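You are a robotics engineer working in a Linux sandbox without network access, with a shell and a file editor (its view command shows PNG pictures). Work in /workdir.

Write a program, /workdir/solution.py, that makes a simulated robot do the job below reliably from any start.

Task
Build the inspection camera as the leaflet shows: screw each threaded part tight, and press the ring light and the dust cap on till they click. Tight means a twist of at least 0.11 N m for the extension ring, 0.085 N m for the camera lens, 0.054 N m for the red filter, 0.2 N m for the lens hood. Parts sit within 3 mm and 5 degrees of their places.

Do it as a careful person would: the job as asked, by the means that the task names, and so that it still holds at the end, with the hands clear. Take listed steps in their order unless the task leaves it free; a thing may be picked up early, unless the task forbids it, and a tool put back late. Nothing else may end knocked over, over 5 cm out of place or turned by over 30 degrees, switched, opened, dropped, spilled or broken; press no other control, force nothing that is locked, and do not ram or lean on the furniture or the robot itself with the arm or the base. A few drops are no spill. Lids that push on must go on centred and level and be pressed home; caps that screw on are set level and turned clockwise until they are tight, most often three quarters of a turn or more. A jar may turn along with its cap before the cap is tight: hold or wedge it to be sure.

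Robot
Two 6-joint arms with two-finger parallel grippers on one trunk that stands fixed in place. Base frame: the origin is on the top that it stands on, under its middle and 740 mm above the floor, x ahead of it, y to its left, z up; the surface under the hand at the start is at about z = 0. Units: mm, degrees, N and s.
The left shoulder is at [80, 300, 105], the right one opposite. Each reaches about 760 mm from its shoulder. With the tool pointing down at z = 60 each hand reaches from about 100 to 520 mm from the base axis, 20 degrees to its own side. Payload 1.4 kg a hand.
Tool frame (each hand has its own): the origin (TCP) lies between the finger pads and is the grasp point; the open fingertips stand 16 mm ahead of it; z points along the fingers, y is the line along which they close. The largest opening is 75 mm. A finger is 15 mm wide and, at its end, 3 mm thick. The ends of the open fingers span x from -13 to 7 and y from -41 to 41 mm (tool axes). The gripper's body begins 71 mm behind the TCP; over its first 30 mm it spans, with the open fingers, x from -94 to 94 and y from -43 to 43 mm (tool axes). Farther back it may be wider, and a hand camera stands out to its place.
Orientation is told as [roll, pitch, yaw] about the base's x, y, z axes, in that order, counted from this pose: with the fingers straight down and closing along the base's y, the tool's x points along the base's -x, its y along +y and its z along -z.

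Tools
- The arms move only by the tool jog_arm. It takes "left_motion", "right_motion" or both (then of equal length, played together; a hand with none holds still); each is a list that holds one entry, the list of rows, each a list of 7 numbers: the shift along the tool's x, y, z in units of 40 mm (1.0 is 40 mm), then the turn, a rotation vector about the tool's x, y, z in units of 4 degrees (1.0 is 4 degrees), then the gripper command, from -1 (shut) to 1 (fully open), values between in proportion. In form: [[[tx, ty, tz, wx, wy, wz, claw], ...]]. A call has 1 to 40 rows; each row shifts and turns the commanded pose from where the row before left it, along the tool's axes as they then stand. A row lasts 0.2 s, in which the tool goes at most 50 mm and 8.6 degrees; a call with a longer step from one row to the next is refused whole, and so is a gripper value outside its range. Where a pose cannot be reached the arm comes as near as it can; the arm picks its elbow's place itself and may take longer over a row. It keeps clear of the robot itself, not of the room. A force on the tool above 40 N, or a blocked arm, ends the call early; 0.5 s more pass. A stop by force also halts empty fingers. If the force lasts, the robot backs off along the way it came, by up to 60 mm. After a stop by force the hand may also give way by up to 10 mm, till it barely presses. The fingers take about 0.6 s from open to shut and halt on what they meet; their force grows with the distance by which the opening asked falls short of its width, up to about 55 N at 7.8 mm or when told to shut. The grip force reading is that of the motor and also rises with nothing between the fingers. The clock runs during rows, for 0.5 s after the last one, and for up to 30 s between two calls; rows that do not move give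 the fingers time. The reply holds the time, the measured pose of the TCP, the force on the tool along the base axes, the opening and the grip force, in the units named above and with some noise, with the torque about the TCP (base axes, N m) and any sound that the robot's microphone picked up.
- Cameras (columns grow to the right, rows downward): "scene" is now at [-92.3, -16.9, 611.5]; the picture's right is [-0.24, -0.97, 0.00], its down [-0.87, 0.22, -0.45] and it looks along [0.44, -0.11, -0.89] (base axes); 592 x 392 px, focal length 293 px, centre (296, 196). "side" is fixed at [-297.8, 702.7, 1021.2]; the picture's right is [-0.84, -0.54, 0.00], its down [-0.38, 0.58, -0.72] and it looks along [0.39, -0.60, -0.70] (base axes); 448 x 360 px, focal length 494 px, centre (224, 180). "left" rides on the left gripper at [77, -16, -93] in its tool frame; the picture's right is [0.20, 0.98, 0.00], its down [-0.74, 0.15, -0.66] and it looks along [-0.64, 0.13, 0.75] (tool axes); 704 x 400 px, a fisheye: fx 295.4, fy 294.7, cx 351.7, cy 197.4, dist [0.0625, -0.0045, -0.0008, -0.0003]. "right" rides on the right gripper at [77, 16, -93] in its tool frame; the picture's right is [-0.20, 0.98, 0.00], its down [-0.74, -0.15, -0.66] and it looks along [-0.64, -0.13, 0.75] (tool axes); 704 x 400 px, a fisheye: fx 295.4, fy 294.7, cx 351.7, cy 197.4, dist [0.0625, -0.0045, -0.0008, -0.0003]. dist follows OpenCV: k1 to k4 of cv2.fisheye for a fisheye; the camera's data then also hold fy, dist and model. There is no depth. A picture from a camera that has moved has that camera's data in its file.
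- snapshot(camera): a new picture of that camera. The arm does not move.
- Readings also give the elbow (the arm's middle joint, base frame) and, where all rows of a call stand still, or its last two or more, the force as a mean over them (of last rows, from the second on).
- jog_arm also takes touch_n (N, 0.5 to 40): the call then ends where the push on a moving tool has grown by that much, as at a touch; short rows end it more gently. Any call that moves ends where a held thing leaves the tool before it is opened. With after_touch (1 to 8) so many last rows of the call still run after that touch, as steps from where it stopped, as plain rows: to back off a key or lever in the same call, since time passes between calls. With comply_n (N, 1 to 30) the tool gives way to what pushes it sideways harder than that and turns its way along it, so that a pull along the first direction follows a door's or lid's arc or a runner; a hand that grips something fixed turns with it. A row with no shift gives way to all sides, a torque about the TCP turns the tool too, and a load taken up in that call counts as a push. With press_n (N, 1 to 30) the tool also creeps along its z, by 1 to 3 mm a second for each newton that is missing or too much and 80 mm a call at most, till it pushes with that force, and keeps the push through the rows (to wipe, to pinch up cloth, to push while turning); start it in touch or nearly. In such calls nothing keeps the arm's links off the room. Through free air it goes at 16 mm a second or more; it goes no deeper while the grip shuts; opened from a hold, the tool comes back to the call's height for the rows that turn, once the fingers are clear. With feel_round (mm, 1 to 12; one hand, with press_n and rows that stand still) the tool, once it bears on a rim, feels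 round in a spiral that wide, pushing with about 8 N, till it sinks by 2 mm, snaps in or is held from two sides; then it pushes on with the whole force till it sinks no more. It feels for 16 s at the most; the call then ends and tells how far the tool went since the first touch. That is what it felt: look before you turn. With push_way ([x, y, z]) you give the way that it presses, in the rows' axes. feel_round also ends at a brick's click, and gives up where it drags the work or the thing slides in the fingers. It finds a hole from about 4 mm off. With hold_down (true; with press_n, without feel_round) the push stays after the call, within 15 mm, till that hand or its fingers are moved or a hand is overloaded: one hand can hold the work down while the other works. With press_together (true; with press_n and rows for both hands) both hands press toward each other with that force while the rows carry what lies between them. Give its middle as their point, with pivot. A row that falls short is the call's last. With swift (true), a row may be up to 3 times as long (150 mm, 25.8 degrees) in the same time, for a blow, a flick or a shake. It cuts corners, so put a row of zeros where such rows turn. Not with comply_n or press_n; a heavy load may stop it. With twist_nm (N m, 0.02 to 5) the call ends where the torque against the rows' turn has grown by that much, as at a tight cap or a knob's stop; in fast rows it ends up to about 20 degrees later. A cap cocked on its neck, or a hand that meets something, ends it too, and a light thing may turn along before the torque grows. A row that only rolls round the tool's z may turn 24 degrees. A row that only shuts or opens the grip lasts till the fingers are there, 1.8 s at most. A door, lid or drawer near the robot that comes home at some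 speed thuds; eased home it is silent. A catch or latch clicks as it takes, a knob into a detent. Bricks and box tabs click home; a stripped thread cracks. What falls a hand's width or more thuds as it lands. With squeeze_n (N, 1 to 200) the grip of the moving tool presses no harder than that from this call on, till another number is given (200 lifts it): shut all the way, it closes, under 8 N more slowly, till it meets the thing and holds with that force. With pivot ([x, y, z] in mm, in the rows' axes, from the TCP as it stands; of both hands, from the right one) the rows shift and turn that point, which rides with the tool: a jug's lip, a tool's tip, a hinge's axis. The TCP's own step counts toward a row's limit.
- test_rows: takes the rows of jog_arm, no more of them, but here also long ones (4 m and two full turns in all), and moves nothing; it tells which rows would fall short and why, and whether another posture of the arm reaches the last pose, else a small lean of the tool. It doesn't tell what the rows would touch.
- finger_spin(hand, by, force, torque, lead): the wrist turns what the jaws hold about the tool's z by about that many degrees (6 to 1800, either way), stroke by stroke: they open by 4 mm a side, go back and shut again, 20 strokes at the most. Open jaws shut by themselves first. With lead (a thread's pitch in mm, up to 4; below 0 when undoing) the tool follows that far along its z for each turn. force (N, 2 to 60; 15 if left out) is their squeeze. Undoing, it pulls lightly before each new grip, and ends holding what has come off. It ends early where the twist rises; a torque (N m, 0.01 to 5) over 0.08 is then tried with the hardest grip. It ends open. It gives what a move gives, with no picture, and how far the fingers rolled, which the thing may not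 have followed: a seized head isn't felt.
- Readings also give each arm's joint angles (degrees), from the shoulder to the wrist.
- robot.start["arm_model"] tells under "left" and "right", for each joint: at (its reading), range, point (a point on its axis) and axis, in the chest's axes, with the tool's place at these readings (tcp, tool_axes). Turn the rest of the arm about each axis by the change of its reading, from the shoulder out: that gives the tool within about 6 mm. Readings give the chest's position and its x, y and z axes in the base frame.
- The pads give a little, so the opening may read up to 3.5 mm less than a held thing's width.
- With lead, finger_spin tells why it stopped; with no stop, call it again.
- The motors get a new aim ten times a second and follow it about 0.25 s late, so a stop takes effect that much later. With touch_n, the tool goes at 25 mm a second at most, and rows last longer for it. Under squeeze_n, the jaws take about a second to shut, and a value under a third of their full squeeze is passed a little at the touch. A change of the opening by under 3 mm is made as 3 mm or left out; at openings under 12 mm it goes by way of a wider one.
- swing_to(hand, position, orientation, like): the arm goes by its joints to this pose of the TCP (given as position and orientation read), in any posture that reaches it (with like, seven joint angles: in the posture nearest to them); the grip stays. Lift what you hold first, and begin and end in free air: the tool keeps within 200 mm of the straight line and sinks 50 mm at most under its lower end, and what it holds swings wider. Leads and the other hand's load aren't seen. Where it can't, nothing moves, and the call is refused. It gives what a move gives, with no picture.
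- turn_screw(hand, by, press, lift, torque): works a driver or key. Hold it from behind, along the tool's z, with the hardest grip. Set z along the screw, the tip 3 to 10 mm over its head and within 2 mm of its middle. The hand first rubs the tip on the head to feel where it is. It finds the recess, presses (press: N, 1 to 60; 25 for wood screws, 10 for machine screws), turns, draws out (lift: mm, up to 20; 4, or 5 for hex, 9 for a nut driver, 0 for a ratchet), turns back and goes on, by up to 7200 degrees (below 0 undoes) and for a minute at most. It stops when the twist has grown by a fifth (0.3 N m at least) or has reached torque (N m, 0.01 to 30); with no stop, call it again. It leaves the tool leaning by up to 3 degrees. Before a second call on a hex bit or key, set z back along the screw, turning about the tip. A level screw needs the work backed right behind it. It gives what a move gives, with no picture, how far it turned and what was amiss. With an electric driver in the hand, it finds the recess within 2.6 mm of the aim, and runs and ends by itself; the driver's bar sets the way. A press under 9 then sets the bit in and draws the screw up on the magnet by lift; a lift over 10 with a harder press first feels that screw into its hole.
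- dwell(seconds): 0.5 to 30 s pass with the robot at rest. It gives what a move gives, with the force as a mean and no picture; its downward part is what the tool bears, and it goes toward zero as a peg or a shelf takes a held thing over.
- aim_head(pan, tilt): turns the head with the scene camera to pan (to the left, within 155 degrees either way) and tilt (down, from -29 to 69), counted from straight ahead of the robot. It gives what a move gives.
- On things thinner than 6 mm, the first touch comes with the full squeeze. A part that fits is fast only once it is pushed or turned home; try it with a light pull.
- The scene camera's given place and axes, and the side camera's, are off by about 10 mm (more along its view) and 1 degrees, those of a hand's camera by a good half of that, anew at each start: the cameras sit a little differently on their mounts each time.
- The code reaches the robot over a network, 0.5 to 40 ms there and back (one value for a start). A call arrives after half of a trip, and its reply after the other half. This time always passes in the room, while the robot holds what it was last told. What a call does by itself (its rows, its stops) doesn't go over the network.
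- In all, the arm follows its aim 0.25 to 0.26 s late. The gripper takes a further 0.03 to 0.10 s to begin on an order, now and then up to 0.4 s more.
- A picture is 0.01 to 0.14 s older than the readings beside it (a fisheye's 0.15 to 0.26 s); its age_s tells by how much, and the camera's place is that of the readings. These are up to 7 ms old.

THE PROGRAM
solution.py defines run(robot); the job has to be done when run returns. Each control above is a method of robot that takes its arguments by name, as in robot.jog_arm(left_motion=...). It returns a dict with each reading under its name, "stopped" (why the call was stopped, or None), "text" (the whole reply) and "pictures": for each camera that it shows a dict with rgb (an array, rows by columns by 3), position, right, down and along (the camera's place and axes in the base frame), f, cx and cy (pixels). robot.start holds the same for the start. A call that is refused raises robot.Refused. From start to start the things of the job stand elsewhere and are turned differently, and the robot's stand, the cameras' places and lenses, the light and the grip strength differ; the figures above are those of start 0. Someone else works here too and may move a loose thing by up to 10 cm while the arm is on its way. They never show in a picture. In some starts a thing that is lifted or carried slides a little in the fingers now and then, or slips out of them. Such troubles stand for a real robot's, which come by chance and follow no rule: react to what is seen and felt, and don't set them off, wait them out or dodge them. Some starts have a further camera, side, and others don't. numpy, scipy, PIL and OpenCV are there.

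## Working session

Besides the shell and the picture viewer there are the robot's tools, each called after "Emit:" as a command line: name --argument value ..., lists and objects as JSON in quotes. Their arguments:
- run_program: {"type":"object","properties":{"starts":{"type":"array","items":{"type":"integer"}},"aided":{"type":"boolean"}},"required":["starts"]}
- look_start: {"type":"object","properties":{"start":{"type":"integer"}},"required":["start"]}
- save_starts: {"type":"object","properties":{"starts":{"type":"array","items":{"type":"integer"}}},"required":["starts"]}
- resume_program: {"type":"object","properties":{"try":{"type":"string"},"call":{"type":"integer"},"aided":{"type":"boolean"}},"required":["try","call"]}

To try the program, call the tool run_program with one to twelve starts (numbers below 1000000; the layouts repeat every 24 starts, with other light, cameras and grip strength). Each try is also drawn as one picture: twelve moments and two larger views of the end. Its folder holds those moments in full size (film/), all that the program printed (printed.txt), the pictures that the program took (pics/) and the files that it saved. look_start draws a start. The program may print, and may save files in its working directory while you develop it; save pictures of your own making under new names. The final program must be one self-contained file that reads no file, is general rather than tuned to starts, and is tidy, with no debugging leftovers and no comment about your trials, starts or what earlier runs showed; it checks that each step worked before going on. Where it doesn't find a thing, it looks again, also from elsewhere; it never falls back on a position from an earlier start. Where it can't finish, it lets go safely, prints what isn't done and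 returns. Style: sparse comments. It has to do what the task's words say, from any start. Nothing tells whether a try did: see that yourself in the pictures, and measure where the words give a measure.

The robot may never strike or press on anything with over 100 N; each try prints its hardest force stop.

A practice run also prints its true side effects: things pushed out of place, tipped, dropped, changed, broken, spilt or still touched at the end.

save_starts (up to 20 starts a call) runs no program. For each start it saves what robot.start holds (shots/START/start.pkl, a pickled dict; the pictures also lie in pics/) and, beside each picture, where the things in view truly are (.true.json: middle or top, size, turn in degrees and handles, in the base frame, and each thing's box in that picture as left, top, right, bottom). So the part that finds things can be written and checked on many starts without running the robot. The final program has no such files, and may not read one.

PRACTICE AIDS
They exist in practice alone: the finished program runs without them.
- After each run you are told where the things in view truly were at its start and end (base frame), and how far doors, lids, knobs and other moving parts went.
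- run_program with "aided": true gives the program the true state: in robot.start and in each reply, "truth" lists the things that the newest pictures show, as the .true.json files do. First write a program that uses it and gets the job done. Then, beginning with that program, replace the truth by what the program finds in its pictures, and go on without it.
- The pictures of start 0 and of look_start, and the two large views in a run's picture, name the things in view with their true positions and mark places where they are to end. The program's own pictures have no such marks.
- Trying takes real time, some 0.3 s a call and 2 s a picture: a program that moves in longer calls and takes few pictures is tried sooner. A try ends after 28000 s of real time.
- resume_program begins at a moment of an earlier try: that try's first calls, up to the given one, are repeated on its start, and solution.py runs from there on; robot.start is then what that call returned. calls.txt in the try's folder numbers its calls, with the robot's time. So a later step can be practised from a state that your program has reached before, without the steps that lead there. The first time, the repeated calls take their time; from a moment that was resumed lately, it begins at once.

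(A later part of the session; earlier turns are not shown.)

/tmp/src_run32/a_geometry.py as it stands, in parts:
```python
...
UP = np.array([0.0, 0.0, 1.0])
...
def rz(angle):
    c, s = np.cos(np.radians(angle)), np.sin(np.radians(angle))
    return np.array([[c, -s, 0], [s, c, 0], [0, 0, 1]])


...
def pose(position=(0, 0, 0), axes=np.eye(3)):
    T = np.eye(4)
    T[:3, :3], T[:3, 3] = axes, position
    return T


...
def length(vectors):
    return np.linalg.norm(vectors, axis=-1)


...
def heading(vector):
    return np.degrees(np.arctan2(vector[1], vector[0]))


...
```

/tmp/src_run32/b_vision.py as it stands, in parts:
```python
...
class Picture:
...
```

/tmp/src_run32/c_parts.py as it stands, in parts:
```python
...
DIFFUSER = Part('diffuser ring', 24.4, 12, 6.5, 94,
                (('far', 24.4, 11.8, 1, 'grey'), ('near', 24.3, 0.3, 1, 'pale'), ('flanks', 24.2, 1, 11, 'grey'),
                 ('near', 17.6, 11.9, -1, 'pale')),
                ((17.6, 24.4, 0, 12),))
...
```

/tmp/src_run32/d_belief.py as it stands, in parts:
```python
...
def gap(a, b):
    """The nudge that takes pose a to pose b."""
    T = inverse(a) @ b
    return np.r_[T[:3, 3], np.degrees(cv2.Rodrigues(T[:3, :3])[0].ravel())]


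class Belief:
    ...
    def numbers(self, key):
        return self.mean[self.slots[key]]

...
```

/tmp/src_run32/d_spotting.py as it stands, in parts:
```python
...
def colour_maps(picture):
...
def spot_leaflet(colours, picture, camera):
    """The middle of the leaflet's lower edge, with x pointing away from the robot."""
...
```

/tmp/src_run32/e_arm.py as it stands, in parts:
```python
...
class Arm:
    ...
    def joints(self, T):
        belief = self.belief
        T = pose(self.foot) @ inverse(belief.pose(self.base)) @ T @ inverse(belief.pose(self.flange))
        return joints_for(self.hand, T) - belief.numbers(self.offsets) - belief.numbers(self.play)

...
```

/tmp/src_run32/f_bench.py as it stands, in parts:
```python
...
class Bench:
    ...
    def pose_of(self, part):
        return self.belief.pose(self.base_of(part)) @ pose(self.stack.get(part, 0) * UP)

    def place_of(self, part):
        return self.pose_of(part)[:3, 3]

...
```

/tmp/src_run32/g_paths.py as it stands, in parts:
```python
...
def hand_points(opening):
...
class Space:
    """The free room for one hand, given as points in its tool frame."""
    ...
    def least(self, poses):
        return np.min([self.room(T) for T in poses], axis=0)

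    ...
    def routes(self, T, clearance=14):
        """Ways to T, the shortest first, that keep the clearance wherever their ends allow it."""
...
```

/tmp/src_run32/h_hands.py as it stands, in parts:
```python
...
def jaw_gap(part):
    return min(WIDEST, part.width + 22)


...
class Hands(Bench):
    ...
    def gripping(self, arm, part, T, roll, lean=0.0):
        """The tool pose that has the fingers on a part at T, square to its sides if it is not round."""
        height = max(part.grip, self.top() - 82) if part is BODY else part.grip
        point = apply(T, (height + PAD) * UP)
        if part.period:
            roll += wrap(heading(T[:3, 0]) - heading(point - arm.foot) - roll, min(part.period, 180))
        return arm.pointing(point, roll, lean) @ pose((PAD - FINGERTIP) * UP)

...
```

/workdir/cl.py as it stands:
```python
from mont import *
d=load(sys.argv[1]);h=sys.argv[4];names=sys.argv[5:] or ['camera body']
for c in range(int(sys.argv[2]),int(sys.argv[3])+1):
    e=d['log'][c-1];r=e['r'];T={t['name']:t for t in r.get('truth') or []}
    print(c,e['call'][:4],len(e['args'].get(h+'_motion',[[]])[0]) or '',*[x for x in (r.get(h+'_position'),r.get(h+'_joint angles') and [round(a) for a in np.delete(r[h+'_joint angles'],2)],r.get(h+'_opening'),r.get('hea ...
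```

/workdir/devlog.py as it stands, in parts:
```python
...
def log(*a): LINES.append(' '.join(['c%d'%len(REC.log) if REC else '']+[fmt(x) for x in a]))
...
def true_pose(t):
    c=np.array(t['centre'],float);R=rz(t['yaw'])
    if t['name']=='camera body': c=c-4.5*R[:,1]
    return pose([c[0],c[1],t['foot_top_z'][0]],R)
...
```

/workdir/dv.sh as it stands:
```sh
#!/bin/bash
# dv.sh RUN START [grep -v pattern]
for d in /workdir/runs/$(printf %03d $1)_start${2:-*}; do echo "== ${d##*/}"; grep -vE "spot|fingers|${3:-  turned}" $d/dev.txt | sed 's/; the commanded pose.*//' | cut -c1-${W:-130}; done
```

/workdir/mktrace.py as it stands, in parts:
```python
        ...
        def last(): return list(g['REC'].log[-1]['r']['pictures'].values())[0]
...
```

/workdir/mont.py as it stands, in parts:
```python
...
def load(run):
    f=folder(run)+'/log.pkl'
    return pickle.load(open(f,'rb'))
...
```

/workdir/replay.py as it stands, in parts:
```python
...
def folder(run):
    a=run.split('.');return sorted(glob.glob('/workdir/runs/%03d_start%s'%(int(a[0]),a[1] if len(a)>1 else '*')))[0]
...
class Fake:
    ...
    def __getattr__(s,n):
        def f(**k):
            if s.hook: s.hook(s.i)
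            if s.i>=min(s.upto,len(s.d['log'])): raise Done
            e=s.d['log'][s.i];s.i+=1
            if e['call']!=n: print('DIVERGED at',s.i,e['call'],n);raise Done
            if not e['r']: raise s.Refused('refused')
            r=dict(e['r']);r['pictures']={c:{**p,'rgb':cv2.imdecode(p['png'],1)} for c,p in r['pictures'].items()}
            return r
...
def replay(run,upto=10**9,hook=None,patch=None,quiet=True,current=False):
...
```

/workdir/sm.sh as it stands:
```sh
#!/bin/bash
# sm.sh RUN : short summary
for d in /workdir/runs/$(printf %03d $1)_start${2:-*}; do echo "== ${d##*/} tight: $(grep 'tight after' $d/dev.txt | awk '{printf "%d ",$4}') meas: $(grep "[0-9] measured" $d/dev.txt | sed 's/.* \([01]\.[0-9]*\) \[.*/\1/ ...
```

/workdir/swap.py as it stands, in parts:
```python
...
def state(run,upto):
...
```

Emit:
run_program --starts '[32,76,77,78,79,80,81,82,83,84,85,86]' --aided true

```text
start 32: the program ran to its end; ended at 1139 s after 613 calls; force stops 0; side effects: none; picture: runs/032_start32/film.png
truly, at the start (base frame, mm): camera body middle [333.0, -73.0, 24.0], turned 66.0 degrees; diffuser ring middle [281.0, -292.0, 6.0], turned -15.0 degrees; extension ring middle [235.0, -48.0, 8.0], turned -2.0 degrees; camera lens middle [307.0, -168.0, 19.0], turned -68.0 degrees; red filter middle [301.0, 177.0, 6.0], turned 109.0 degrees; ring light middle [172.0, -354.0, 29.0], turned 109.0 degrees; lens hood middle [235.0, -203.0, 11.0], turned -95.0 degrees; dust cap middle [225.0, -119.0, 10.0], turned -157.0 degrees; leaflet middle [553.0, -233.0, 133.0], turned -80.0 degrees
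truly, at the end (base frame, mm): camera body middle [184.0, 18.0, 24.0], turned -60.0 degrees; diffuser ring middle [180.0, 16.0, 100.0], turned -13.0 degrees; extension ring middle [180.0, 16.0, 52.0], turned 88.0 degrees; camera lens middle [180.0, 16.0, 75.0], turned -124.0 degrees; red filter middle [180.0, 16.0, 97.0], turned 13.0 degrees; ring light middle [180.0, 16.0, 71.0], turned -139.0 degrees; lens hood middle [180.0, 16.0, 104.0], turned -80.0 degrees; dust cap middle [180.0, 16.0, 120.0], turned 131.0 degrees; leaflet middle [553.0, -233.0, 133.0], turned -80.0 degrees
The camera is built.

start 76: the program ran to its end; ended at 1116 s after 606 calls; force stops 0; side effects: none; picture: runs/032_start76/film.png
truly, at the start (base frame, mm): camera body middle [215.0, -95.0, 24.0], turned 80.0 degrees; diffuser ring middle [262.0, -1.0, 6.0], turned -7.0 degrees; extension ring middle [325.0, 170.0, 8.0], turned -143.0 degrees; camera lens middle [262.0, 180.0, 19.0], turned 125.0 degrees; red filter middle [118.0, 68.0, 6.0], turned 22.0 degrees; ring light middle [306.0, -96.0, 29.0], turned 104.0 degrees; lens hood middle [332.0, -243.0, 11.0], turned -31.0 degrees; dust cap middle [282.0, 93.0, 10.0], turned -15.0 degrees; leaflet middle [558.0, 42.0, 133.0], turned -94.0 degrees
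truly, at the end (base frame, mm): camera body middle [197.0, -26.0, 24.0], turned 159.0 degrees; diffuser ring middle [199.0, -21.0, 100.0], turned 46.0 degrees; extension ring middle [199.0, -22.0, 52.0], turned 123.0 degrees; camera lens middle [199.0, -22.0, 75.0], turned 5.0 degrees; red filter middle [199.0, -22.0, 97.0], turned 73.0 degrees; ring light middle [199.0, -22.0, 71.0], turned 72.0 degrees; lens hood middle [199.0, -22.0, 104.0], turned -18.0 degrees; dust cap middle [199.0, -22.0, 120.0], turned -85.0 degrees
The camera is built.

start 77: the program ran to its end; ended at 1201 s after 659 calls; force stops 0; side effects: none; picture: runs/032_start77/film.png
truly, at the start (base frame, mm): camera body middle [120.0, -11.0, 24.0], turned -96.0 degrees; diffuser ring middle [154.0, -184.0, 6.0], turned -24.0 degrees; extension ring middle [301.0, 85.0, 8.0], turned 147.0 degrees; camera lens middle [142.0, -99.0, 19.0], turned 24.0 degrees; red filter middle [309.0, 184.0, 6.0], turned -28.0 degrees; ring light middle [245.0, -6.0, 29.0], turned 8.0 degrees; lens hood middle [127.0, 109.0, 11.0], turned 65.0 degrees; dust cap middle [184.0, 292.0, 10.0], turned -78.0 degrees; leaflet middle [497.0, -80.0, 133.0], turned -98.0 degrees
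truly, at the end (base frame, mm): camera body middle [161.0, -21.0, 24.0], turned -95.0 degrees; diffuser ring middle [156.0, -21.0, 100.0], turned 91.0 degrees; extension ring middle [156.0, -20.0, 52.0], turned -61.0 degrees; camera lens middle [156.0, -20.0, 75.0], turned 61.0 degrees; red filter middle [156.0, -20.0, 97.0], turned -120.0 degrees; ring light middle [156.0, -21.0, 71.0], turned 65.0 degrees; lens hood middle [156.0, -21.0, 104.0], turned 65.0 degrees; dust cap middle [156.0, -21.0, 120.0], turned -41.0 degrees; leaflet middle [497.0, -80.0, 133.0], turned -98.0 degrees
The camera is built.

start 78: the program ran to its end; ended at 1074 s after 577 calls; force stops 0; side effects: none; picture: runs/032_start78/film.png
truly, at the start (base frame, mm): camera body middle [211.0, -147.0, 24.0], turned 159.0 degrees; diffuser ring middle [306.0, -173.0, 6.0], turned -93.0 degrees; extension ring middle [127.0, 131.0, 8.0], turned -81.0 degrees; camera lens middle [393.0, 132.0, 19.0], turned 18.0 degrees; red filter middle [261.0, 133.0, 6.0], turned -8.0 degrees; ring light middle [389.0, -297.0, 29.0], turned 105.0 degrees; lens hood middle [299.0, 56.0, 11.0], turned -59.0 degrees; dust cap middle [389.0, -39.0, 10.0], turned -114.0 degrees; leaflet middle [565.0, -77.0, 133.0], turned -91.0 degrees
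truly, at the end (base frame, mm): camera body middle [200.0, -33.0, 24.0], turned 38.0 degrees; diffuser ring middle [203.0, -36.0, 100.0], turned -141.0 degrees; extension ring middle [203.0, -37.0, 52.0], turned 153.0 degrees; camera lens middle [203.0, -37.0, 75.0], turned -110.0 degrees; red filter middle [203.0, -37.0, 97.0], turned -103.0 degrees; ring light middle [203.0, -37.0, 71.0], turned 105.0 degrees; lens hood middle [203.0, -37.0, 104.0], turned -109.0 degrees; dust cap middle [203.0, -37.0, 120.0], turned -162.0 degrees
The camera is built.

start 79: the program ran to its end; ended at 1268 s after 683 calls; force stops 0; side effects: none; picture: runs/032_start79/film.png
truly, at the start (base frame, mm): camera body middle [271.0, 188.0, 24.0], turned -176.0 degrees; diffuser ring middle [284.0, -26.0, 6.0], turned 125.0 degrees; extension ring middle [365.0, 97.0, 8.0], turned -116.0 degrees; camera lens middle [284.0, -181.0, 19.0], turned -140.0 degrees; red filter middle [149.0, 87.0, 6.0], turned -143.0 degrees; ring light middle [182.0, -21.0, 29.0], turned -23.0 degrees; lens hood middle [283.0, -337.0, 11.0], turned 9.0 degrees; dust cap middle [405.0, -11.0, 10.0], turned -145.0 degrees; leaflet middle [572.0, -69.0, 133.0], turned -92.0 degrees
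truly, at the end (base frame, mm): camera body middle [250.0, 192.0, 24.0], turned 124.0 degrees; diffuser ring middle [254.0, 194.0, 100.0], turned 52.0 degrees; extension ring middle [254.0, 194.0, 52.0], turned -171.0 degrees; red filter middle [254.0, 194.0, 97.0], turned -106.0 degrees; ring light middle [254.0, 194.0, 71.0], turned -60.0 degrees; lens hood middle [254.0, 194.0, 104.0], turned 58.0 degrees; dust cap middle [254.0, 194.0, 120.0], turned 157.0 degrees
The camera is built.

start 80: the program ran to its end; ended at 1036 s after 556 calls; force stops 0; side effects: none; picture: runs/032_start80/film.png
truly, at the start (base frame, mm): camera body middle [333.0, -73.0, 24.0], turned 66.0 degrees; diffuser ring middle [281.0, -292.0, 6.0], turned -15.0 degrees; extension ring middle [235.0, -48.0, 8.0], turned -2.0 degrees; camera lens middle [307.0, -168.0, 19.0], turned -68.0 degrees; red filter middle [301.0, 177.0, 6.0], turned 109.0 degrees; ring light middle [172.0, -354.0, 29.0], turned 109.0 degrees; lens hood middle [235.0, -203.0, 11.0], turned -95.0 degrees; dust cap middle [225.0, -119.0, 10.0], turned -157.0 degrees; leaflet middle [553.0, -233.0, 133.0], turned -80.0 degrees
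truly, at the end (base frame, mm): camera body middle [192.0, 10.0, 24.0], turned -19.0 degrees; diffuser ring middle [190.0, 5.0, 100.0], turned -24.0 degrees; extension ring middle [191.0, 5.0, 52.0], turned 129.0 degrees; camera lens middle [191.0, 5.0, 75.0], turned -105.0 degrees; red filter middle [191.0, 5.0, 97.0], turned 11.0 degrees; ring light middle [191.0, 5.0, 71.0], turned -160.0 degrees; lens hood middle [191.0, 5.0, 104.0], turned -87.0 degrees; dust cap middle [191.0, 5.0, 120.0], turned 134.0 degrees; leaflet middle [553.0, -233.0, 133.0], turned -80.0 degrees
The camera is built.

start 81: the program ran to its end; ended at 1016 s after 543 calls; force stops 0; side effects: none; picture: runs/032_start81/film.png
truly, at the start (base frame, mm): camera body middle [293.0, -320.0, 24.0], turned -16.0 degrees; diffuser ring middle [401.0, -29.0, 6.0], turned 101.0 degrees; extension ring middle [230.0, -215.0, 8.0], turned 57.0 degrees; camera lens middle [357.0, -142.0, 19.0], turned -110.0 degrees; red filter middle [256.0, -122.0, 6.0], turned 106.0 degrees; ring light middle [87.0, -90.0, 29.0], turned 136.0 degrees; lens hood middle [233.0, -47.0, 11.0], turned 106.0 degrees; dust cap middle [214.0, 65.0, 10.0], turned -76.0 degrees; leaflet middle [573.0, -101.0, 133.0], turned -88.0 degrees
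truly, at the end (base frame, mm): camera body middle [305.0, -315.0, 24.0], turned -144.0 degrees; diffuser ring middle [302.0, -311.0, 100.0], turned -12.0 degrees; extension ring middle [302.0, -311.0, 52.0], turned -105.0 degrees; camera lens middle [302.0, -311.0, 75.0], turned 113.0 degrees; red filter middle [302.0, -311.0, 97.0], turned 31.0 degrees; ring light middle [302.0, -311.0, 71.0], turned 177.0 degrees; lens hood middle [302.0, -311.0, 104.0], turned 17.0 degrees; dust cap middle [302.0, -311.0, 120.0], turned 142.0 degrees
The camera is built.

start 82: the program ran to its end; ended at 808 s after 431 calls; force stops 0; side effects: none; picture: runs/032_start82/film.png
truly, at the start (base frame, mm): camera body middle [197.0, -54.0, 24.0], turned 41.0 degrees; diffuser ring middle [138.0, -243.0, 6.0], turned -1.0 degrees; extension ring middle [104.0, -28.0, 8.0], turned -78.0 degrees; camera lens middle [408.0, -2.0, 19.0], turned 18.0 degrees; red filter middle [240.0, 44.0, 6.0], turned -41.0 degrees; ring light middle [430.0, -123.0, 29.0], turned -140.0 degrees; lens hood middle [160.0, 87.0, 11.0], turned -158.0 degrees; dust cap middle [240.0, 183.0, 10.0], turned -107.0 degrees; leaflet middle [552.0, 168.0, 133.0], turned -89.0 degrees
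truly, at the end (base frame, mm): camera body middle [199.0, -40.0, 24.0], turned -47.0 degrees; diffuser ring middle [138.0, -243.0, 6.0], turned -1.0 degrees; extension ring middle [196.0, -43.0, 52.0], turned -44.0 degrees; camera lens middle [196.0, -43.0, 75.0], turned -51.0 degrees; red filter middle [196.0, -43.0, 97.0], turned -49.0 degrees; ring light middle [195.0, -42.0, 72.0], turned -134.0 degrees; lens hood middle [160.0, 87.0, 11.0], turned -158.0 degrees; dust cap middle [240.0, 183.0, 10.0], turned -107.0 degrees; leaflet middle [560.0, 201.0, 133.0], turned -87.0 degrees
Not mounted: diffuser ring, lens hood, dust cap

start 83: the program ran to its end; ended at 1151 s after 630 calls; force stops 0; side effects: none; picture: runs/032_start83/film.png
truly, at the start (base frame, mm): camera body middle [227.0, -155.0, 24.0], turned 9.0 degrees; diffuser ring middle [151.0, -432.0, 6.0], turned 141.0 degrees; extension ring middle [344.0, 173.0, 8.0], turned 132.0 degrees; camera lens middle [154.0, 129.0, 19.0], turned 13.0 degrees; red filter middle [232.0, 13.0, 6.0], turned 108.0 degrees; ring light middle [358.0, -352.0, 29.0], turned -99.0 degrees; lens hood middle [268.0, -247.0, 11.0], turned 3.0 degrees; dust cap middle [350.0, -266.0, 10.0], turned 9.0 degrees; leaflet middle [580.0, -44.0, 133.0], turned -88.0 degrees
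truly, at the end (base frame, mm): camera body middle [228.0, -150.0, 24.0], turned -143.0 degrees; extension ring middle [225.0, -146.0, 52.0], turned -51.0 degrees; camera lens middle [225.0, -146.0, 75.0], turned -135.0 degrees; red filter middle [225.0, -146.0, 97.0], turned 6.0 degrees; ring light middle [225.0, -146.0, 71.0], turned -127.0 degrees; lens hood middle [225.0, -146.0, 104.0], turned 101.0 degrees; dust cap middle [225.0, -146.0, 120.0], turned -27.0 degrees
The camera is built.

start 84: the program ran to its end; ended at 1123 s after 616 calls; force stops 0; side effects: none; picture: runs/032_start84/film.png
truly, at the start (base frame, mm): camera body middle [255.0, 134.0, 24.0], turned -47.0 degrees; diffuser ring middle [300.0, -299.0, 6.0], turned -57.0 degrees; extension ring middle [229.0, 39.0, 8.0], turned -79.0 degrees; camera lens middle [315.0, 263.0, 19.0], turned -61.0 degrees; red filter middle [8.0, 149.0, 6.0], turned 48.0 degrees; ring light middle [92.0, -111.0, 29.0], turned -140.0 degrees; lens hood middle [351.0, -117.0, 11.0], turned 142.0 degrees; dust cap middle [194.0, -86.0, 10.0], turned -65.0 degrees; leaflet middle [564.0, -96.0, 133.0], turned -96.0 degrees
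truly, at the end (base frame, mm): camera body middle [280.0, 133.0, 24.0], turned 178.0 degrees; diffuser ring middle [280.0, 137.0, 100.0], turned -47.0 degrees; extension ring middle [280.0, 137.0, 52.0], turned -163.0 degrees; camera lens middle [280.0, 137.0, 75.0], turned 159.0 degrees; red filter middle [280.0, 137.0, 97.0], turned -139.0 degrees; ring light middle [280.0, 137.0, 71.0], turned -136.0 degrees; lens hood middle [280.0, 137.0, 104.0], turned 147.0 degrees; dust cap middle [280.0, 137.0, 120.0], turned -103.0 degrees
The camera is built.

start 85: the program ran to its end; ended at 1128 s after 623 calls; force stops 0; side effects: none; picture: runs/032_start85/film.png
truly, at the start (base frame, mm): camera body middle [312.0, -97.0, 24.0], turned 94.0 degrees; diffuser ring middle [240.0, -293.0, 6.0], turned 172.0 degrees; extension ring middle [303.0, 69.0, 8.0], turned 18.0 degrees; camera lens middle [169.0, -43.0, 19.0], turned 122.0 degrees; red filter middle [343.0, 165.0, 6.0], turned 20.0 degrees; ring light middle [306.0, -185.0, 29.0], turned 129.0 degrees; lens hood middle [113.0, -161.0, 11.0], turned -88.0 degrees; dust cap middle [219.0, 104.0, 10.0], turned 6.0 degrees; leaflet middle [533.0, -14.0, 133.0], turned -94.0 degrees
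truly, at the end (base frame, mm): camera body middle [314.0, -77.0, 24.0], turned -14.0 degrees; diffuser ring middle [313.0, -81.0, 100.0], turned 134.0 degrees; extension ring middle [313.0, -81.0, 52.0], turned -101.0 degrees; camera lens middle [313.0, -81.0, 75.0], turned -33.0 degrees; red filter middle [313.0, -81.0, 97.0], turned -76.0 degrees; ring light middle [313.0, -81.0, 71.0], turned -152.0 degrees; lens hood middle [313.0, -81.0, 104.0], turned 12.0 degrees; dust cap middle [313.0, -81.0, 120.0], turned -94.0 degrees
The camera is built.

start 86: the program ran to its end; ended at 1082 s after 599 calls; force stops 0; side effects: none; picture: runs/032_start86/film.png
truly, at the start (base frame, mm): camera body middle [206.0, -177.0, 24.0], turned 173.0 degrees; diffuser ring middle [246.0, -297.0, 6.0], turned -103.0 degrees; extension ring middle [281.0, -24.0, 8.0], turned 68.0 degrees; camera lens middle [256.0, -89.0, 19.0], turned -145.0 degrees; red filter middle [126.0, 143.0, 6.0], turned -66.0 degrees; ring light middle [115.0, -150.0, 29.0], turned -151.0 degrees; lens hood middle [353.0, -95.0, 11.0], turned -169.0 degrees; dust cap middle [219.0, 53.0, 10.0], turned -161.0 degrees; leaflet middle [546.0, -91.0, 133.0], turned -81.0 degrees
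truly, at the end (base frame, mm): camera body middle [202.0, -164.0, 24.0], turned 56.0 degrees; diffuser ring middle [205.0, -167.0, 100.0], turned -137.0 degrees; extension ring middle [205.0, -167.0, 52.0], turned -22.0 degrees; camera lens middle [205.0, -167.0, 75.0], turned 111.0 degrees; red filter middle [205.0, -167.0, 97.0], turned 16.0 degrees; ring light middle [205.0, -167.0, 71.0], turned 172.0 degrees; lens hood middle [206.0, -167.0, 104.0], turned 159.0 degrees; dust cap middle [206.0, -167.0, 120.0], turned 106.0 degrees
The camera is built.
```

```bash
cd /workdir; ./sm.sh 32
```

```text
== 032_start32 tight: 1060 1061 1060 1078  meas: 0.80 0.93 0.99 0.16 0.98 1.00 0.94 1.00  unsettled 0 short 0 carried cambo 
c365   ! jog_arm stopped in row 6 (right hand): the held thing left the tool
c366 TROUBLE the ring light is not where it was light 192,-334,0 y137 t0 | body 180,11,0 y-46 t0
== 032_start76 tight: 1037 1036 1061 1079  meas: 0.92 0.92 1.00 1.00 0.99 1.00 1.00  unsettled 1 short 0 carried cambo difri 
== 032_start77 tight: 1040 1037 1037 1079  meas: 0.92 0.87 0.96 0.93 1.00 1.00 1.00  unsettled 1 short 14 carried cambo dusca 
c479 TROUBLE the lens hood is not where it was hood 210,52,0 y59 t0 | body 155,-20,0 y-70 t0
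== 032_start78 tight: 1061 1037 1061 1079  meas: 0.90 0.98 1.00 0.98 1.00 1.00 1.00  unsettled 4 short 0 carried cambo 
== 032_start79 tight: 1038 1060 939 939 939 1079  meas: 0.90 1.00 1.00 0.93 0.99 1.00 1.00  unsettled 7 short 0 carried camle lenho 
== 032_start80 tight: 1037 1037 1061 1079  meas: 0.88 0.93 1.00 1.00 0.98 1.00 1.00  unsettled 0 short 0 carried cambo 
== 032_start81 tight: 1037 1060 1061 1079  meas: 0.92 1.00 1.00 0.95 0.98 1.00 1.00  unsettled 3 short 0 carried 
== 032_start82 tight: 1037 1058 1061  meas: 0.92 0.94 1.00 0.99  unsettled 1 short 9 carried 
c397 TROUBLE the diffuser ring is not where it was ring 138,-243,0 y-1 t0 | body 196,-43,0 y-47 t0
c404 TROUBLE the diffuser ring is not where it was ring 138,-243,0 y-1 t0 | body 196,-43,0 y-47 t0
c416 TROUBLE the diffuser ring is not where it was ring 138,-243,0 y-1 t0 | body 196,-43,0 y-47 t0
c424 TROUBLE the diffuser ring is not where it was ring 138,-243,0 y-1 t0 | body 196,-43,0 y-47 t0
c426 TROUBLE the diffuser ring is not where it was ring 138,-243,0 y-1 t0 | body 196,-43,0 y-47 t0
c428 TROUBLE the diffuser ring is not where it was ring 138,-243,0 y-1 t0 | body 196,-43,0 y-47 t0
c430 TROUBLE the diffuser ring is not where it was ring 138,-243,0 y-1 t0 | body 196,-43,0 y-47 t0
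== 032_start83 tight: 1060 1037 1060 1079  meas: 0.88 0.93 0.99 0.96 0.99 0.99 1.00  unsettled 6 short 0 carried extri 
== 032_start84 tight: 1037 1060 1061 1079  meas: 0.88 0.97 1.00 0.93 0.98 1.00 1.00  unsettled 1 short 0 carried difri lenho 
== 032_start85 tight: 1037 1036 1061 1078  meas: 0.88 0.47 0.98 1.00 0.93 0.93 1.00 1.00  unsettled 0 short 0 carried camle redfi 
c133   ! jog_arm stopped in row 5 (right hand): the held thing left the tool
c134 TROUBLE the camera lens is not where it was lens 215,-18,-6 y149 t90 | body 314,-96,0 y68 t0
== 032_start86 tight: 1037 1037 1061 1079  meas: 0.80 0.98 1.00 0.99 0.97 1.00 1.00  unsettled 9 short 0 carried 
```

```bash
cd /workdir; export OMP_NUM_THREADS=1; W=170 ./dv.sh 32 82 | awk -F' ' '{n=substr($1,2)+0; if(n>=352) print}'; python3 - <<'E'
from mont import *
d=load('32.82');last={}
for i,e in enumerate(d['log']):
    for t in e['r'].get('truth') or []:
        if t['name'] in('leaflet',) or t['name']=='ring light' and i>375:
            k=(t['centre'],t['tilt'])
            if last.get(t['name'])!=k: print(i+1,e['call'],t['name'],k,e['r'].get('left_position'),e['r'].get('right_position'),e['r'].get('heard'))
            last[t['name']]=k
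E
```

```text
c363 picked ring light right 108.00 0.00 53.20
c378 over [-0.4 0.1 106.7] r108 F-1 T -0.01 true 0,1,106 t1 y-57 | 196,-43 y-47
c379 down [-0.2 -1.1 101.9] r108 F-0 T 0.01 true -1,1,101 t1 y-57 | 196,-43 y-47
c380 stirred [-2.1 -2.7 94.0] r90 F-3 T 0.01 true -1,0,93 t1 y-75 | 196,-43 y-47
c381 deep [-0.9 -2.7 48.1] r108 F3 T -0.04 true -1,0,47 t1 y-58 | 196,-43 y-47
c382 stirred [-2.6 -2.1 47.0] r78 F3 T 0.12 true -1,1,46 t2 y-87 | 196,-43 y-47
c390   press 12 [-1.9 0.4 73.9] r78 F11 T -0.01 true -1,1,44 t2 y-87 | 196,-43 y-47
c391   ! jog_arm  {'heard': 'snap'}
c391   press 18 [-1.9 0.4 71.0] r78 F15 T -0.03 true -1,1,42 t1 y-87 | 196,-43 y-47
c391 done [-1.9 0.4 71.0] r78 F15 T -0.03 true -1,1,42 t1 y-87 | 196,-43 y-47
c395 measured ring light 0.99 [-0.61 -0.31 0.07 -0.87 -0.38 0.00]
c395 MOUNTED light 195,-42,42 y-134 t1 | body 196,-43,0 y-47 t0
c396 tested 18 7 row 18, 21, 24, 25 (row 18: the arm would meet the robot's body; short by 4.0 mm and 2.0 d
c397 tested 22 7 row 29 (row 29: the arm would meet the robot's body; short by 7.0 mm and 0.0 degrees; no c
c397 TROUBLE the diffuser ring is not where it was ring 138,-243,0 y-1 t0 | body 196,-43,0 y-47 t0
c404 TROUBLE the diffuser ring is not where it was ring 138,-243,0 y-1 t0 | body 196,-43,0 y-47 t0
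c407 tested 24 0 
c410 VIEW diffuser ring right
c413 VIEW diffuser ring right
c416 VIEW diffuser ring right
c416 judged diffuser ring 90 -87.83 0.28  |  | ring 138,-243,0 y-1 t0
c416 TROUBLE the diffuser ring is not where it was ring 138,-243,0 y-1 t0 | body 196,-43,0 y-47 t0
c420 tested 24 0 
c424 TROUBLE the diffuser ring is not where it was ring 138,-243,0 y-1 t0 | body 196,-43,0 y-47 t0
c426 TROUBLE the diffuser ring is not where it was ring 138,-243,0 y-1 t0 | body 196,-43,0 y-47 t0
c428 TROUBLE the diffuser ring is not where it was ring 138,-243,0 y-1 t0 | body 196,-43,0 y-47 t0
c430 TROUBLE the diffuser ring is not where it was ring 138,-243,0 y-1 t0 | body 196,-43,0 y-47 t0
c431 END body 196,-43,0 y-47 t0 | ring 196,-43,44 y-44 t0 | lens 196,-43,56 y-51 t0 | filter 196,-43,91 y-49 t0 | light 195,-42,42 y-134 t1 | ring 138,-243,0 y-1 t0 | hoo
1 swing_to leaflet ([552.0, 168.0, 133.0], 0) [237.0, 430.8, 140.1] [399.8, -291.5, 132.1] None
377 jog_arm ring light ([196.0, -42.0, 136.0], 1) [239.6, 423.0, 139.5] [183.8, -8.0, 141.2] None
379 jog_arm ring light ([195.0, -42.0, 131.0], 1) [239.6, 423.0, 139.5] [184.4, -8.9, 136.3] None
380 jog_arm ring light ([195.0, -43.0, 123.0], 1) [239.6, 423.0, 139.5] [183.6, -11.0, 125.6] None
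381 jog_arm ring light ([195.0, -43.0, 77.0], 1) [239.5, 423.0, 139.5] [184.1, -9.9, 82.5] None
382 jog_arm ring light ([195.0, -42.0, 76.0], 2) [239.5, 423.0, 139.5] [184.4, -10.9, 77.8] None
390 jog_arm ring light ([195.0, -42.0, 75.0], 2) [239.5, 423.0, 139.5] [182.7, -9.4, 74.8] None
391 jog_arm ring light ([195.0, -42.0, 72.0], 1) [239.5, 423.0, 139.5] [182.0, -9.1, 72.1] snap
408 jog_arm leaflet ([559.0, 201.0, 133.0], 0) [239.4, 423.0, 139.6] [477.5, 17.8, 121.9] None
414 jog_arm leaflet ([560.0, 201.0, 133.0], 0) [239.4, 423.0, 139.6] [458.4, 12.2, 110.4] None
```

```bash
cd /workdir; export OMP_NUM_THREADS=1; python3 fm.py "32.82:[401,404,410,413]" 2 0.9 "0:392,56:648"; python3 cl.py 32.82 396 417 right leaflet | cut -c1-130; grep -E "c(40[0-9]|42[0-9]) spot" runs/032_start82/dev.txt; python3 - <<'E'
from swap import *
m,J=state('32.82',395);print(J.leaflet[:3,3],m.heading(J.leaflet[:3,0]),J.place_of(m.DIFFUSER))
d=pickle.load(open(folder('32.82')+'/log.pkl','rb'))
print([t for t in d['log'][0]['r']['truth'] if t['name']=='leaflet'])
E
```

```text
3
396 test 25 ([552.0, 168.0, 133.0], 0)
397 test 29 ([552.0, 168.0, 133.0], 0)
398 jog_ 2 [185.3, -9.5, 132.7] [75, 6, 96, 71, 91, -71] 75.2 ([552.0, 168.0, 133.0], 0)
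399 jog_ 2 [185.3, -9.5, 132.7] [75, 6, 96, 71, 91, -71] 75.2 ([552.0, 168.0, 133.0], 0)
400 jog_ 11 [186.0, -9.3, 192.7] [75, 7, 82, 83, 91, -71] 75.2 ([552.0, 168.0, 133.0], 0)
401 jog_ 30 [228.9, -446.0, 137.3] [-39, -6, 107, 74, 91, -5] 75.2 ([552.0, 168.0, 133.0], 0)
402 swin  [228.4, -445.7, 136.7] [-39, -6, 107, 74, 91, -5] 75.2 ([552.0, 168.0, 133.0], 0)
403 aim_  [228.4, -445.7, 136.7] [-39, -6, 107, 74, 91, -5] 75.2 ([552.0, 168.0, 133.0], 0)
404 snap 
405 aim_  [228.4, -445.7, 136.7] [-39, -6, 107, 74, 91, -5] 75.2 ([552.0, 168.0, 133.0], 0)
406 snap 
407 test 24 ([552.0, 168.0, 133.0], 0)
408 jog_ 27 [477.5, 17.8, 121.9] [33, 51, 34, 76, 90, 64] 75.2 ([559.0, 201.0, 133.0], 0)
409 swin  [480.0, 17.7, 121.9] [33, 51, 33, 76, 90, 64] 74.8 ([559.0, 201.0, 133.0], 0)
410 snap 
411 jog_ 17 [477.4, 21.5, 124.0] [38, 54, 27, 74, 91, -2] 75.2 ([559.0, 201.0, 133.0], 0)
412 swin  [482.7, 23.3, 133.2] [38, 53, 26, 73, 91, -2] 75.2 ([559.0, 201.0, 133.0], 0)
413 snap 
414 jog_ 18 [458.4, 12.2, 110.4] [43, 50, 37, 79, 92, -67] 75.2 ([560.0, 201.0, 133.0], 0)
415 swin  [459.2, 12.0, 110.4] [43, 50, 37, 79, 92, -67] 75.2 ([560.0, 201.0, 133.0], 0)
416 snap 
417 jog_ 2 [459.1, 12.0, 110.5] [43, 50, 37, 79, 92, -67] 75.2 ([560.0, 201.0, 133.0], 0)
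c404 spot (18, 23, 'white') 0.61
c406 spot (18, 23, 'white') 0.40
c406 spot (0, 24.4, 'any') 0.61
c424 spot (18, 23, 'white') 0.40
c424 spot (0, 24.4, 'any') 0.55
c426 spot (18, 23, 'white') 0.40
c426 spot (0, 24.4, 'any') 0.44
c428 spot (18, 23, 'white') 0.40
c428 spot (0, 24.4, 'any') 0.42
[464. 178.   0.] 3.0000000000000004 [ 130.06 -238.63   -0.05]
[{'name': 'leaflet', 'centre': [552.0, 168.0, 133.0], 'size': [420.0, 193.0, 265.0], 'yaw': -89.0, 'tilt': 0, 'foot_top_z': [0.0, 265.0]}]
```

View /workdir/v/a.png

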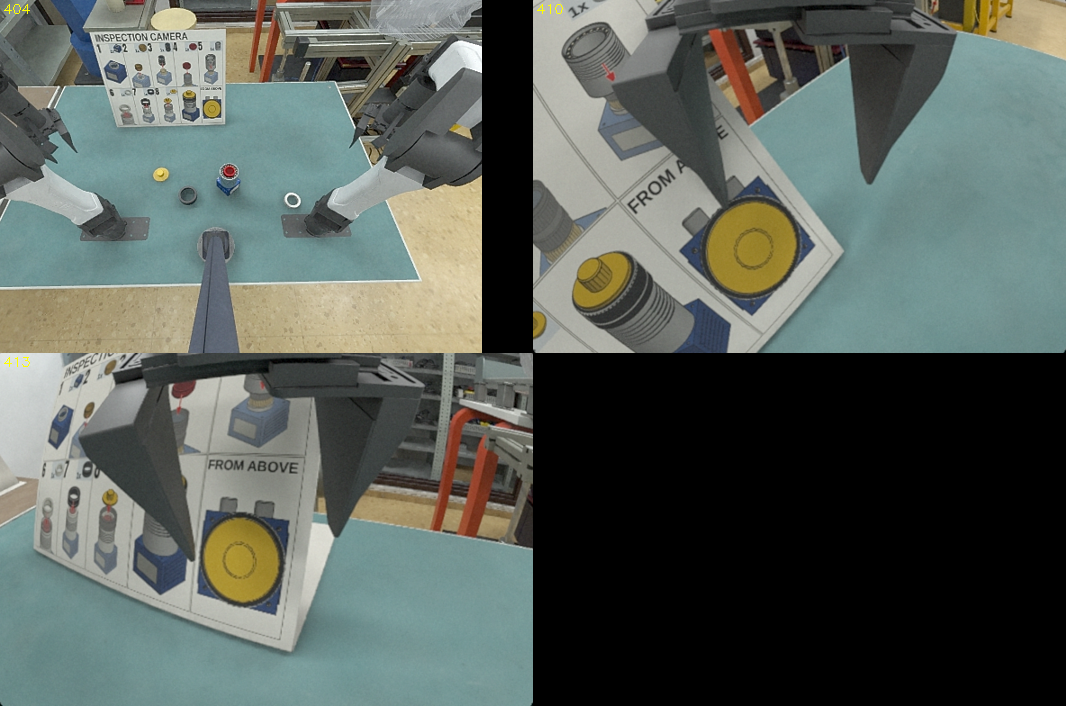

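```bash
cd /workdir; export OMP_NUM_THREADS=1; cat > t_near.py <<'E'
from swap import *
m,J=state('32.82',395);from sol import *
arm=J.arms[1];J.active=arm;part=DIFFUSER;T0=J.pose_of(part)
space=Space(J,arm,hand_points(jaw_gap(part)),[part])
print(length(T0[:3,3]-arm.foot),heading(T0[:3,3]-arm.foot),J.belief.numbers(arm.offsets))
for lean in (0,15,-15,30,-30):
  for roll in range(-108,109,24):
    T=J.gripping(arm,part,T0,roll,lean);way=[pose(z*UP)@T for z in(45,22,0)];r=space.least(way)
    if lean==0 or r[0]>-50: print(lean,roll,r.round(),arm.joints(T).round(),r[0]>3 and bool(next(space.routes(way[0]),None) or next(space.routes(way[0],10),None)))
E
python3 t_near.py; python3 - <<'E'
from mont import *
d=load('32.82')
for c in(396,397): print(d['log'][c-1]['r']['text'][:600])
E
```

```text
93.13854030237673 41.2154383496467 [-0.15  0.24  0.46  5.47 -0.53  2.97]
0 -108 [-12. -40.] [ 19. -48. 156.  66.  90.  83.] False
0 -84 [-18. -45.] [ 22. -42. 154.  61.  90.  62.] False
0 -60 [ -7. -36.] [ 27. -36. 153.  58.  90.  43.] False
0 -36 [-29. -48.] [ 34. -33. 151.  56.  90.  26.] False
0 -12 [-25. -48.] [ 42. -31. 150.  55.  90.  10.] False
0 12 [-25. -48.] [ 50. -30. 150.  54.  90.  -6.] False
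0 36 [-29. -48.] [ 58. -31. 150.  55.  90. -22.] False
0 60 [ -7. -35.] [ 65. -33. 151.  56.  91. -39.] False
0 84 [-18. -36.] [ 72. -37. 153.  58.  91. -56.] False
0 108 [-12. -34.] [ 77. -43. 155.  62.  91. -75.] False
15 -108 [-17. -53.] [-10. -37. 157.  63.  77.  53.] False
15 -84 [-10. -42.] [  3. -27. 153.  59.  79.  41.] False
15 -60 [ -7. -35.] [ 15. -19. 149.  57.  82.  29.] False
15 -36 [-13. -35.] [ 27. -14. 145.  57.  85.  18.] False
15 -12 [ -7. -31.] [ 39. -11. 143.  57.  88.   6.] False
15 12 [ -7. -30.] [ 51. -10. 143.  57.  91.  -5.] False
15 36 [-13. -34.] [ 63. -12. 144.  57.  94. -17.] False
15 60 [ -7. -33.] [ 75. -15. 146.  57.  97. -29.] False
15 84 [-10. -35.] [ 87. -21. 150.  57. 100. -40.] False
15 108 [-17. -41.] [ 99. -29. 154.  59. 102. -52.] False
-15 -84 [-14. -36.] [ 52. -45. 154.  65. 105.  91.] False
-15 -60 [-19. -46.] [ 51. -48. 155.  62. 104.  66.] False
-15 -36 [-30. -54.] [ 50. -50. 155.  58. 101.  41.] False
-15 -12 [-25. -63.] [ 49. -52. 156.  56.  95.  16.] False
-15 12 [-25. -62.] [ 48. -52. 156.  55.  89.  -8.] False
-15 36 [-30. -63.] [ 47. -51. 156.  56.  83. -32.] False
-15 60 [-19. -37.] [ 47. -48. 155.  59.  79. -57.] False
-15 84 [-14. -37.] [ 47. -45. 154.  62.  76. -81.] False
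-15 108 [ -6. -25.] [  47.  -42.  153.   66.   76. -105.] False
30 -108 [-22. -61.] [-26. -17. 156.  59.  71.  34.] False
30 -84 [  3. -35.] [ -8.  -8. 150.  58.  74.  28.] False
30 -60 [  0. -29.] [  8.  -1. 144.  59.  77.  20.] False
30 -36 [  7. -26.] [ 23.   4. 139.  60.  82.  12.] True
30 -12 [  8. -19.] [ 37.   7. 136.  61.  86.   4.] True
30 12 [  8. -18.] [ 51.   7. 135.  62.  91.  -5.] True
30 36 [  7. -24.] [ 65.   6. 137.  61.  96. -13.] True
30 60 [  0. -34.] [ 80.   3. 140.  60. 101. -22.] False
30 84 [  3. -39.] [ 95.  -3. 145.  58. 105. -30.] False
30 108 [-22. -49.] [111. -11. 152.  57. 109. -37.] False
-30 -60 [-29. -47.] [ 84. -43. 155.  69. 119. 101.] False
-30 -36 [-32. -50.] [ 83. -57. 158.  66. 119.  73.] False
-30 -12 [-24. -73.] [ 71. -72. 160.  63. 109.  35.] False
-30 12 [-24. -61.] [ 41. -77. 161.  61.  84. -13.] False
-30 36 [-32. -57.] [ 19. -66. 159.  64.  66. -57.] False
-30 60 [-29. -51.] [ 14. -51. 157.  66.  61. -90.] False
-30 84 [ -8. -31.] [  17.  -38.  154.   69.   63. -114.] False
right hand would fall short: row 18, 21, 24, 25 (row 18: the arm would meet the robot's body; short by 4.0 mm and 2.0 degrees; no clear posture reaches the last pose from here; it does with the tool turned by [-14.0, -2.0, 4.0] degrees about the base axes)
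right hand would fall short: row 29 (row 29: the arm would meet the robot's body; short by 7.0 mm and 0.0 degrees; no clear posture reaches the last pose from here; it does with the tool turned by [-11.0, -7.0, 6.0] degrees about the base axes)
```

```bash
cd /workdir; export OMP_NUM_THREADS=1; cat > t_near.py <<'E'
from swap import *
m,J=state('32.82',395);from sol import *
arm=J.arms[1];J.active=arm;part=DIFFUSER
space=Space(J,arm,hand_points(jaw_gap(part)),[part])
for rad,b in((93,41),(80,20),(70,0)):
 T0=pose(arm.foot+rz(b)@[rad,0,0])
 for lean in (40,52,-52):
    r,T=max(((space.least([pose(z*UP)@T for z in(45,22,0)]),T) for roll in range(-108,109,12) for T in [J.gripping(arm,part,T0,roll,lean)]),key=lambda e:e[0][0]+e[0][1]/3)
    print(rad,lean,r.round(),arm.joints(T).round(),r[0]>3 and bool(next(space.routes(pose(45*UP)@T),None)))
E
python3 t_near.py; cat > t_leaf.py <<'E'
from replay import *
import fr
for F in sorted(glob.glob('runs/%s_*'%sys.argv[1])):
    run='%d.%s'%(int(sys.argv[1]),F.split('start')[-1]);d=pickle.load(open(F+'/log.pkl','rb'))
    n=[int(l.split()[0][1:]) for l in open(F+'/dev.txt') if ' picked' in l][0]
    g=replay(run,n);J=g['JOB'];tr={t['name']:t for e in d['log'][:n-1] for t in e['r'].get('truth') or []}
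    off=np.median([J.place_of(p)-fr.true_pose(tr[p.name])[:3,3] for p in J.placed],0)
    t=tr['leaflet'];L=fr.pose(np.array(t['centre'])*[1,1,0]+off,fr.rz(t['yaw']+90))@fr.pose([-t['size'][1]/2,0,0])
    p=[e for e in d['log'] if 'scene' in e['r'].get('pictures',{})][0]['r']['pictures']['scene'];P=fr.Picture({**p,'rgb':cv2.imdecode(p['png'],1)})
    s,L2=fr.spot_leaflet(fr.colour_maps(P),P,P.given@J.belief.pose('scene'))
    print(run,fr.gap(L,J.leaflet)[[0,1,5]].round(),fr.gap(L,L2)[[0,1,5]].round(),'%.2f'%s)
E
python3 t_leaf.py 032 > /tmp/o1 & python3 t_leaf.py 028 > /tmp/o2; wait; paste /tmp/o1 /tmp/o2
```

```text
93 40 [  9. -11.] [ 36.  18. 131.  65.  86.   2.] True
93 52 [-14.  -4.] [ 28.  30. 127.  69.  82.   3.] False
93 -52 [-100 -100] [ 86.   2. 142.  78. 111. 159.] False
80 40 [  9. -14.] [ 38.  15. 135.  64.  94.  -7.] True
80 52 [-14.  -5.] [ 30.  29. 129.  69.  92.  -4.] False
80 -52 [-100 -100] [ 69.  -0. 145.  79. 109. 162.] False
70 40 [  9. -18.] [ 10.  13. 138.  63.  92.  -5.] True
70 52 [-14. -13.] [  1.  27. 132.  67.  90.  -3.] False
70 -52 [-100 -100] [ 51.  -3. 147.  79. 107. 164.] False
32.32 [-15.  11.  -1.] [ 4. -8.  2.] 0.87	28.49 [40. 14.  1.] [1. 1. 1.] 0.91
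32.76 [2. 8. 1.] [4. 0. 1.] 0.92	28.50 [18. -1. -1.] [ 2.  2. -1.] 0.87
32.77 [17.  8. -1.] [-2. -0. -1.] 0.92	28.51 [19. 15.  0.] [3. 3. 0.] 0.95
32.78 [32. -1. -2.] [2. 0. 1.] 0.95	28.53 [22.  0. -1.] [ 0.  1. -1.] 0.92
32.79 [ 12. -17.   2.] [ 1. -2. -1.] 0.93	28.56 [ 17. -40.  -1.] [ 5. -5. -1.] 0.87
32.80 [-10. -13.  -1.] [ 3. -7. -1.] 0.89	28.57 [17. 15. -2.] [5. 1. 1.] 0.93
32.81 [ 8.  1. -2.] [ 2.  2. -2.] 0.91	28.58 [ 20. -10.  -1.] [ 4.  0. -1.] 0.92
32.82 [18.  6.  2.] [ 0.  5. -1.] 0.90	28.59 [-17. -23.   1.] [  1. -10.   1.] 0.89
32.83 [11.  5.  1.] [ 3. -4.  1.] 0.89	28.60 [20.  2.  0.] [-0.  0.  0.] 0.93
32.84 [20. -2.  0.] [ 5. -4.  0.] 0.92	28.61 [28. -2.  1.] [1. 0. 1.] 0.94
32.85 [8. 5. 1.] [0. 1. 1.] 0.93	28.62 [-2. -3.  0.] [-0. -3.  0.] 0.92
32.86 [ 5. 10.  0.] [-6. -7.  0.] 0.94	28.63 [2. 7. 1.] [2. 3. 1.] 0.81
```

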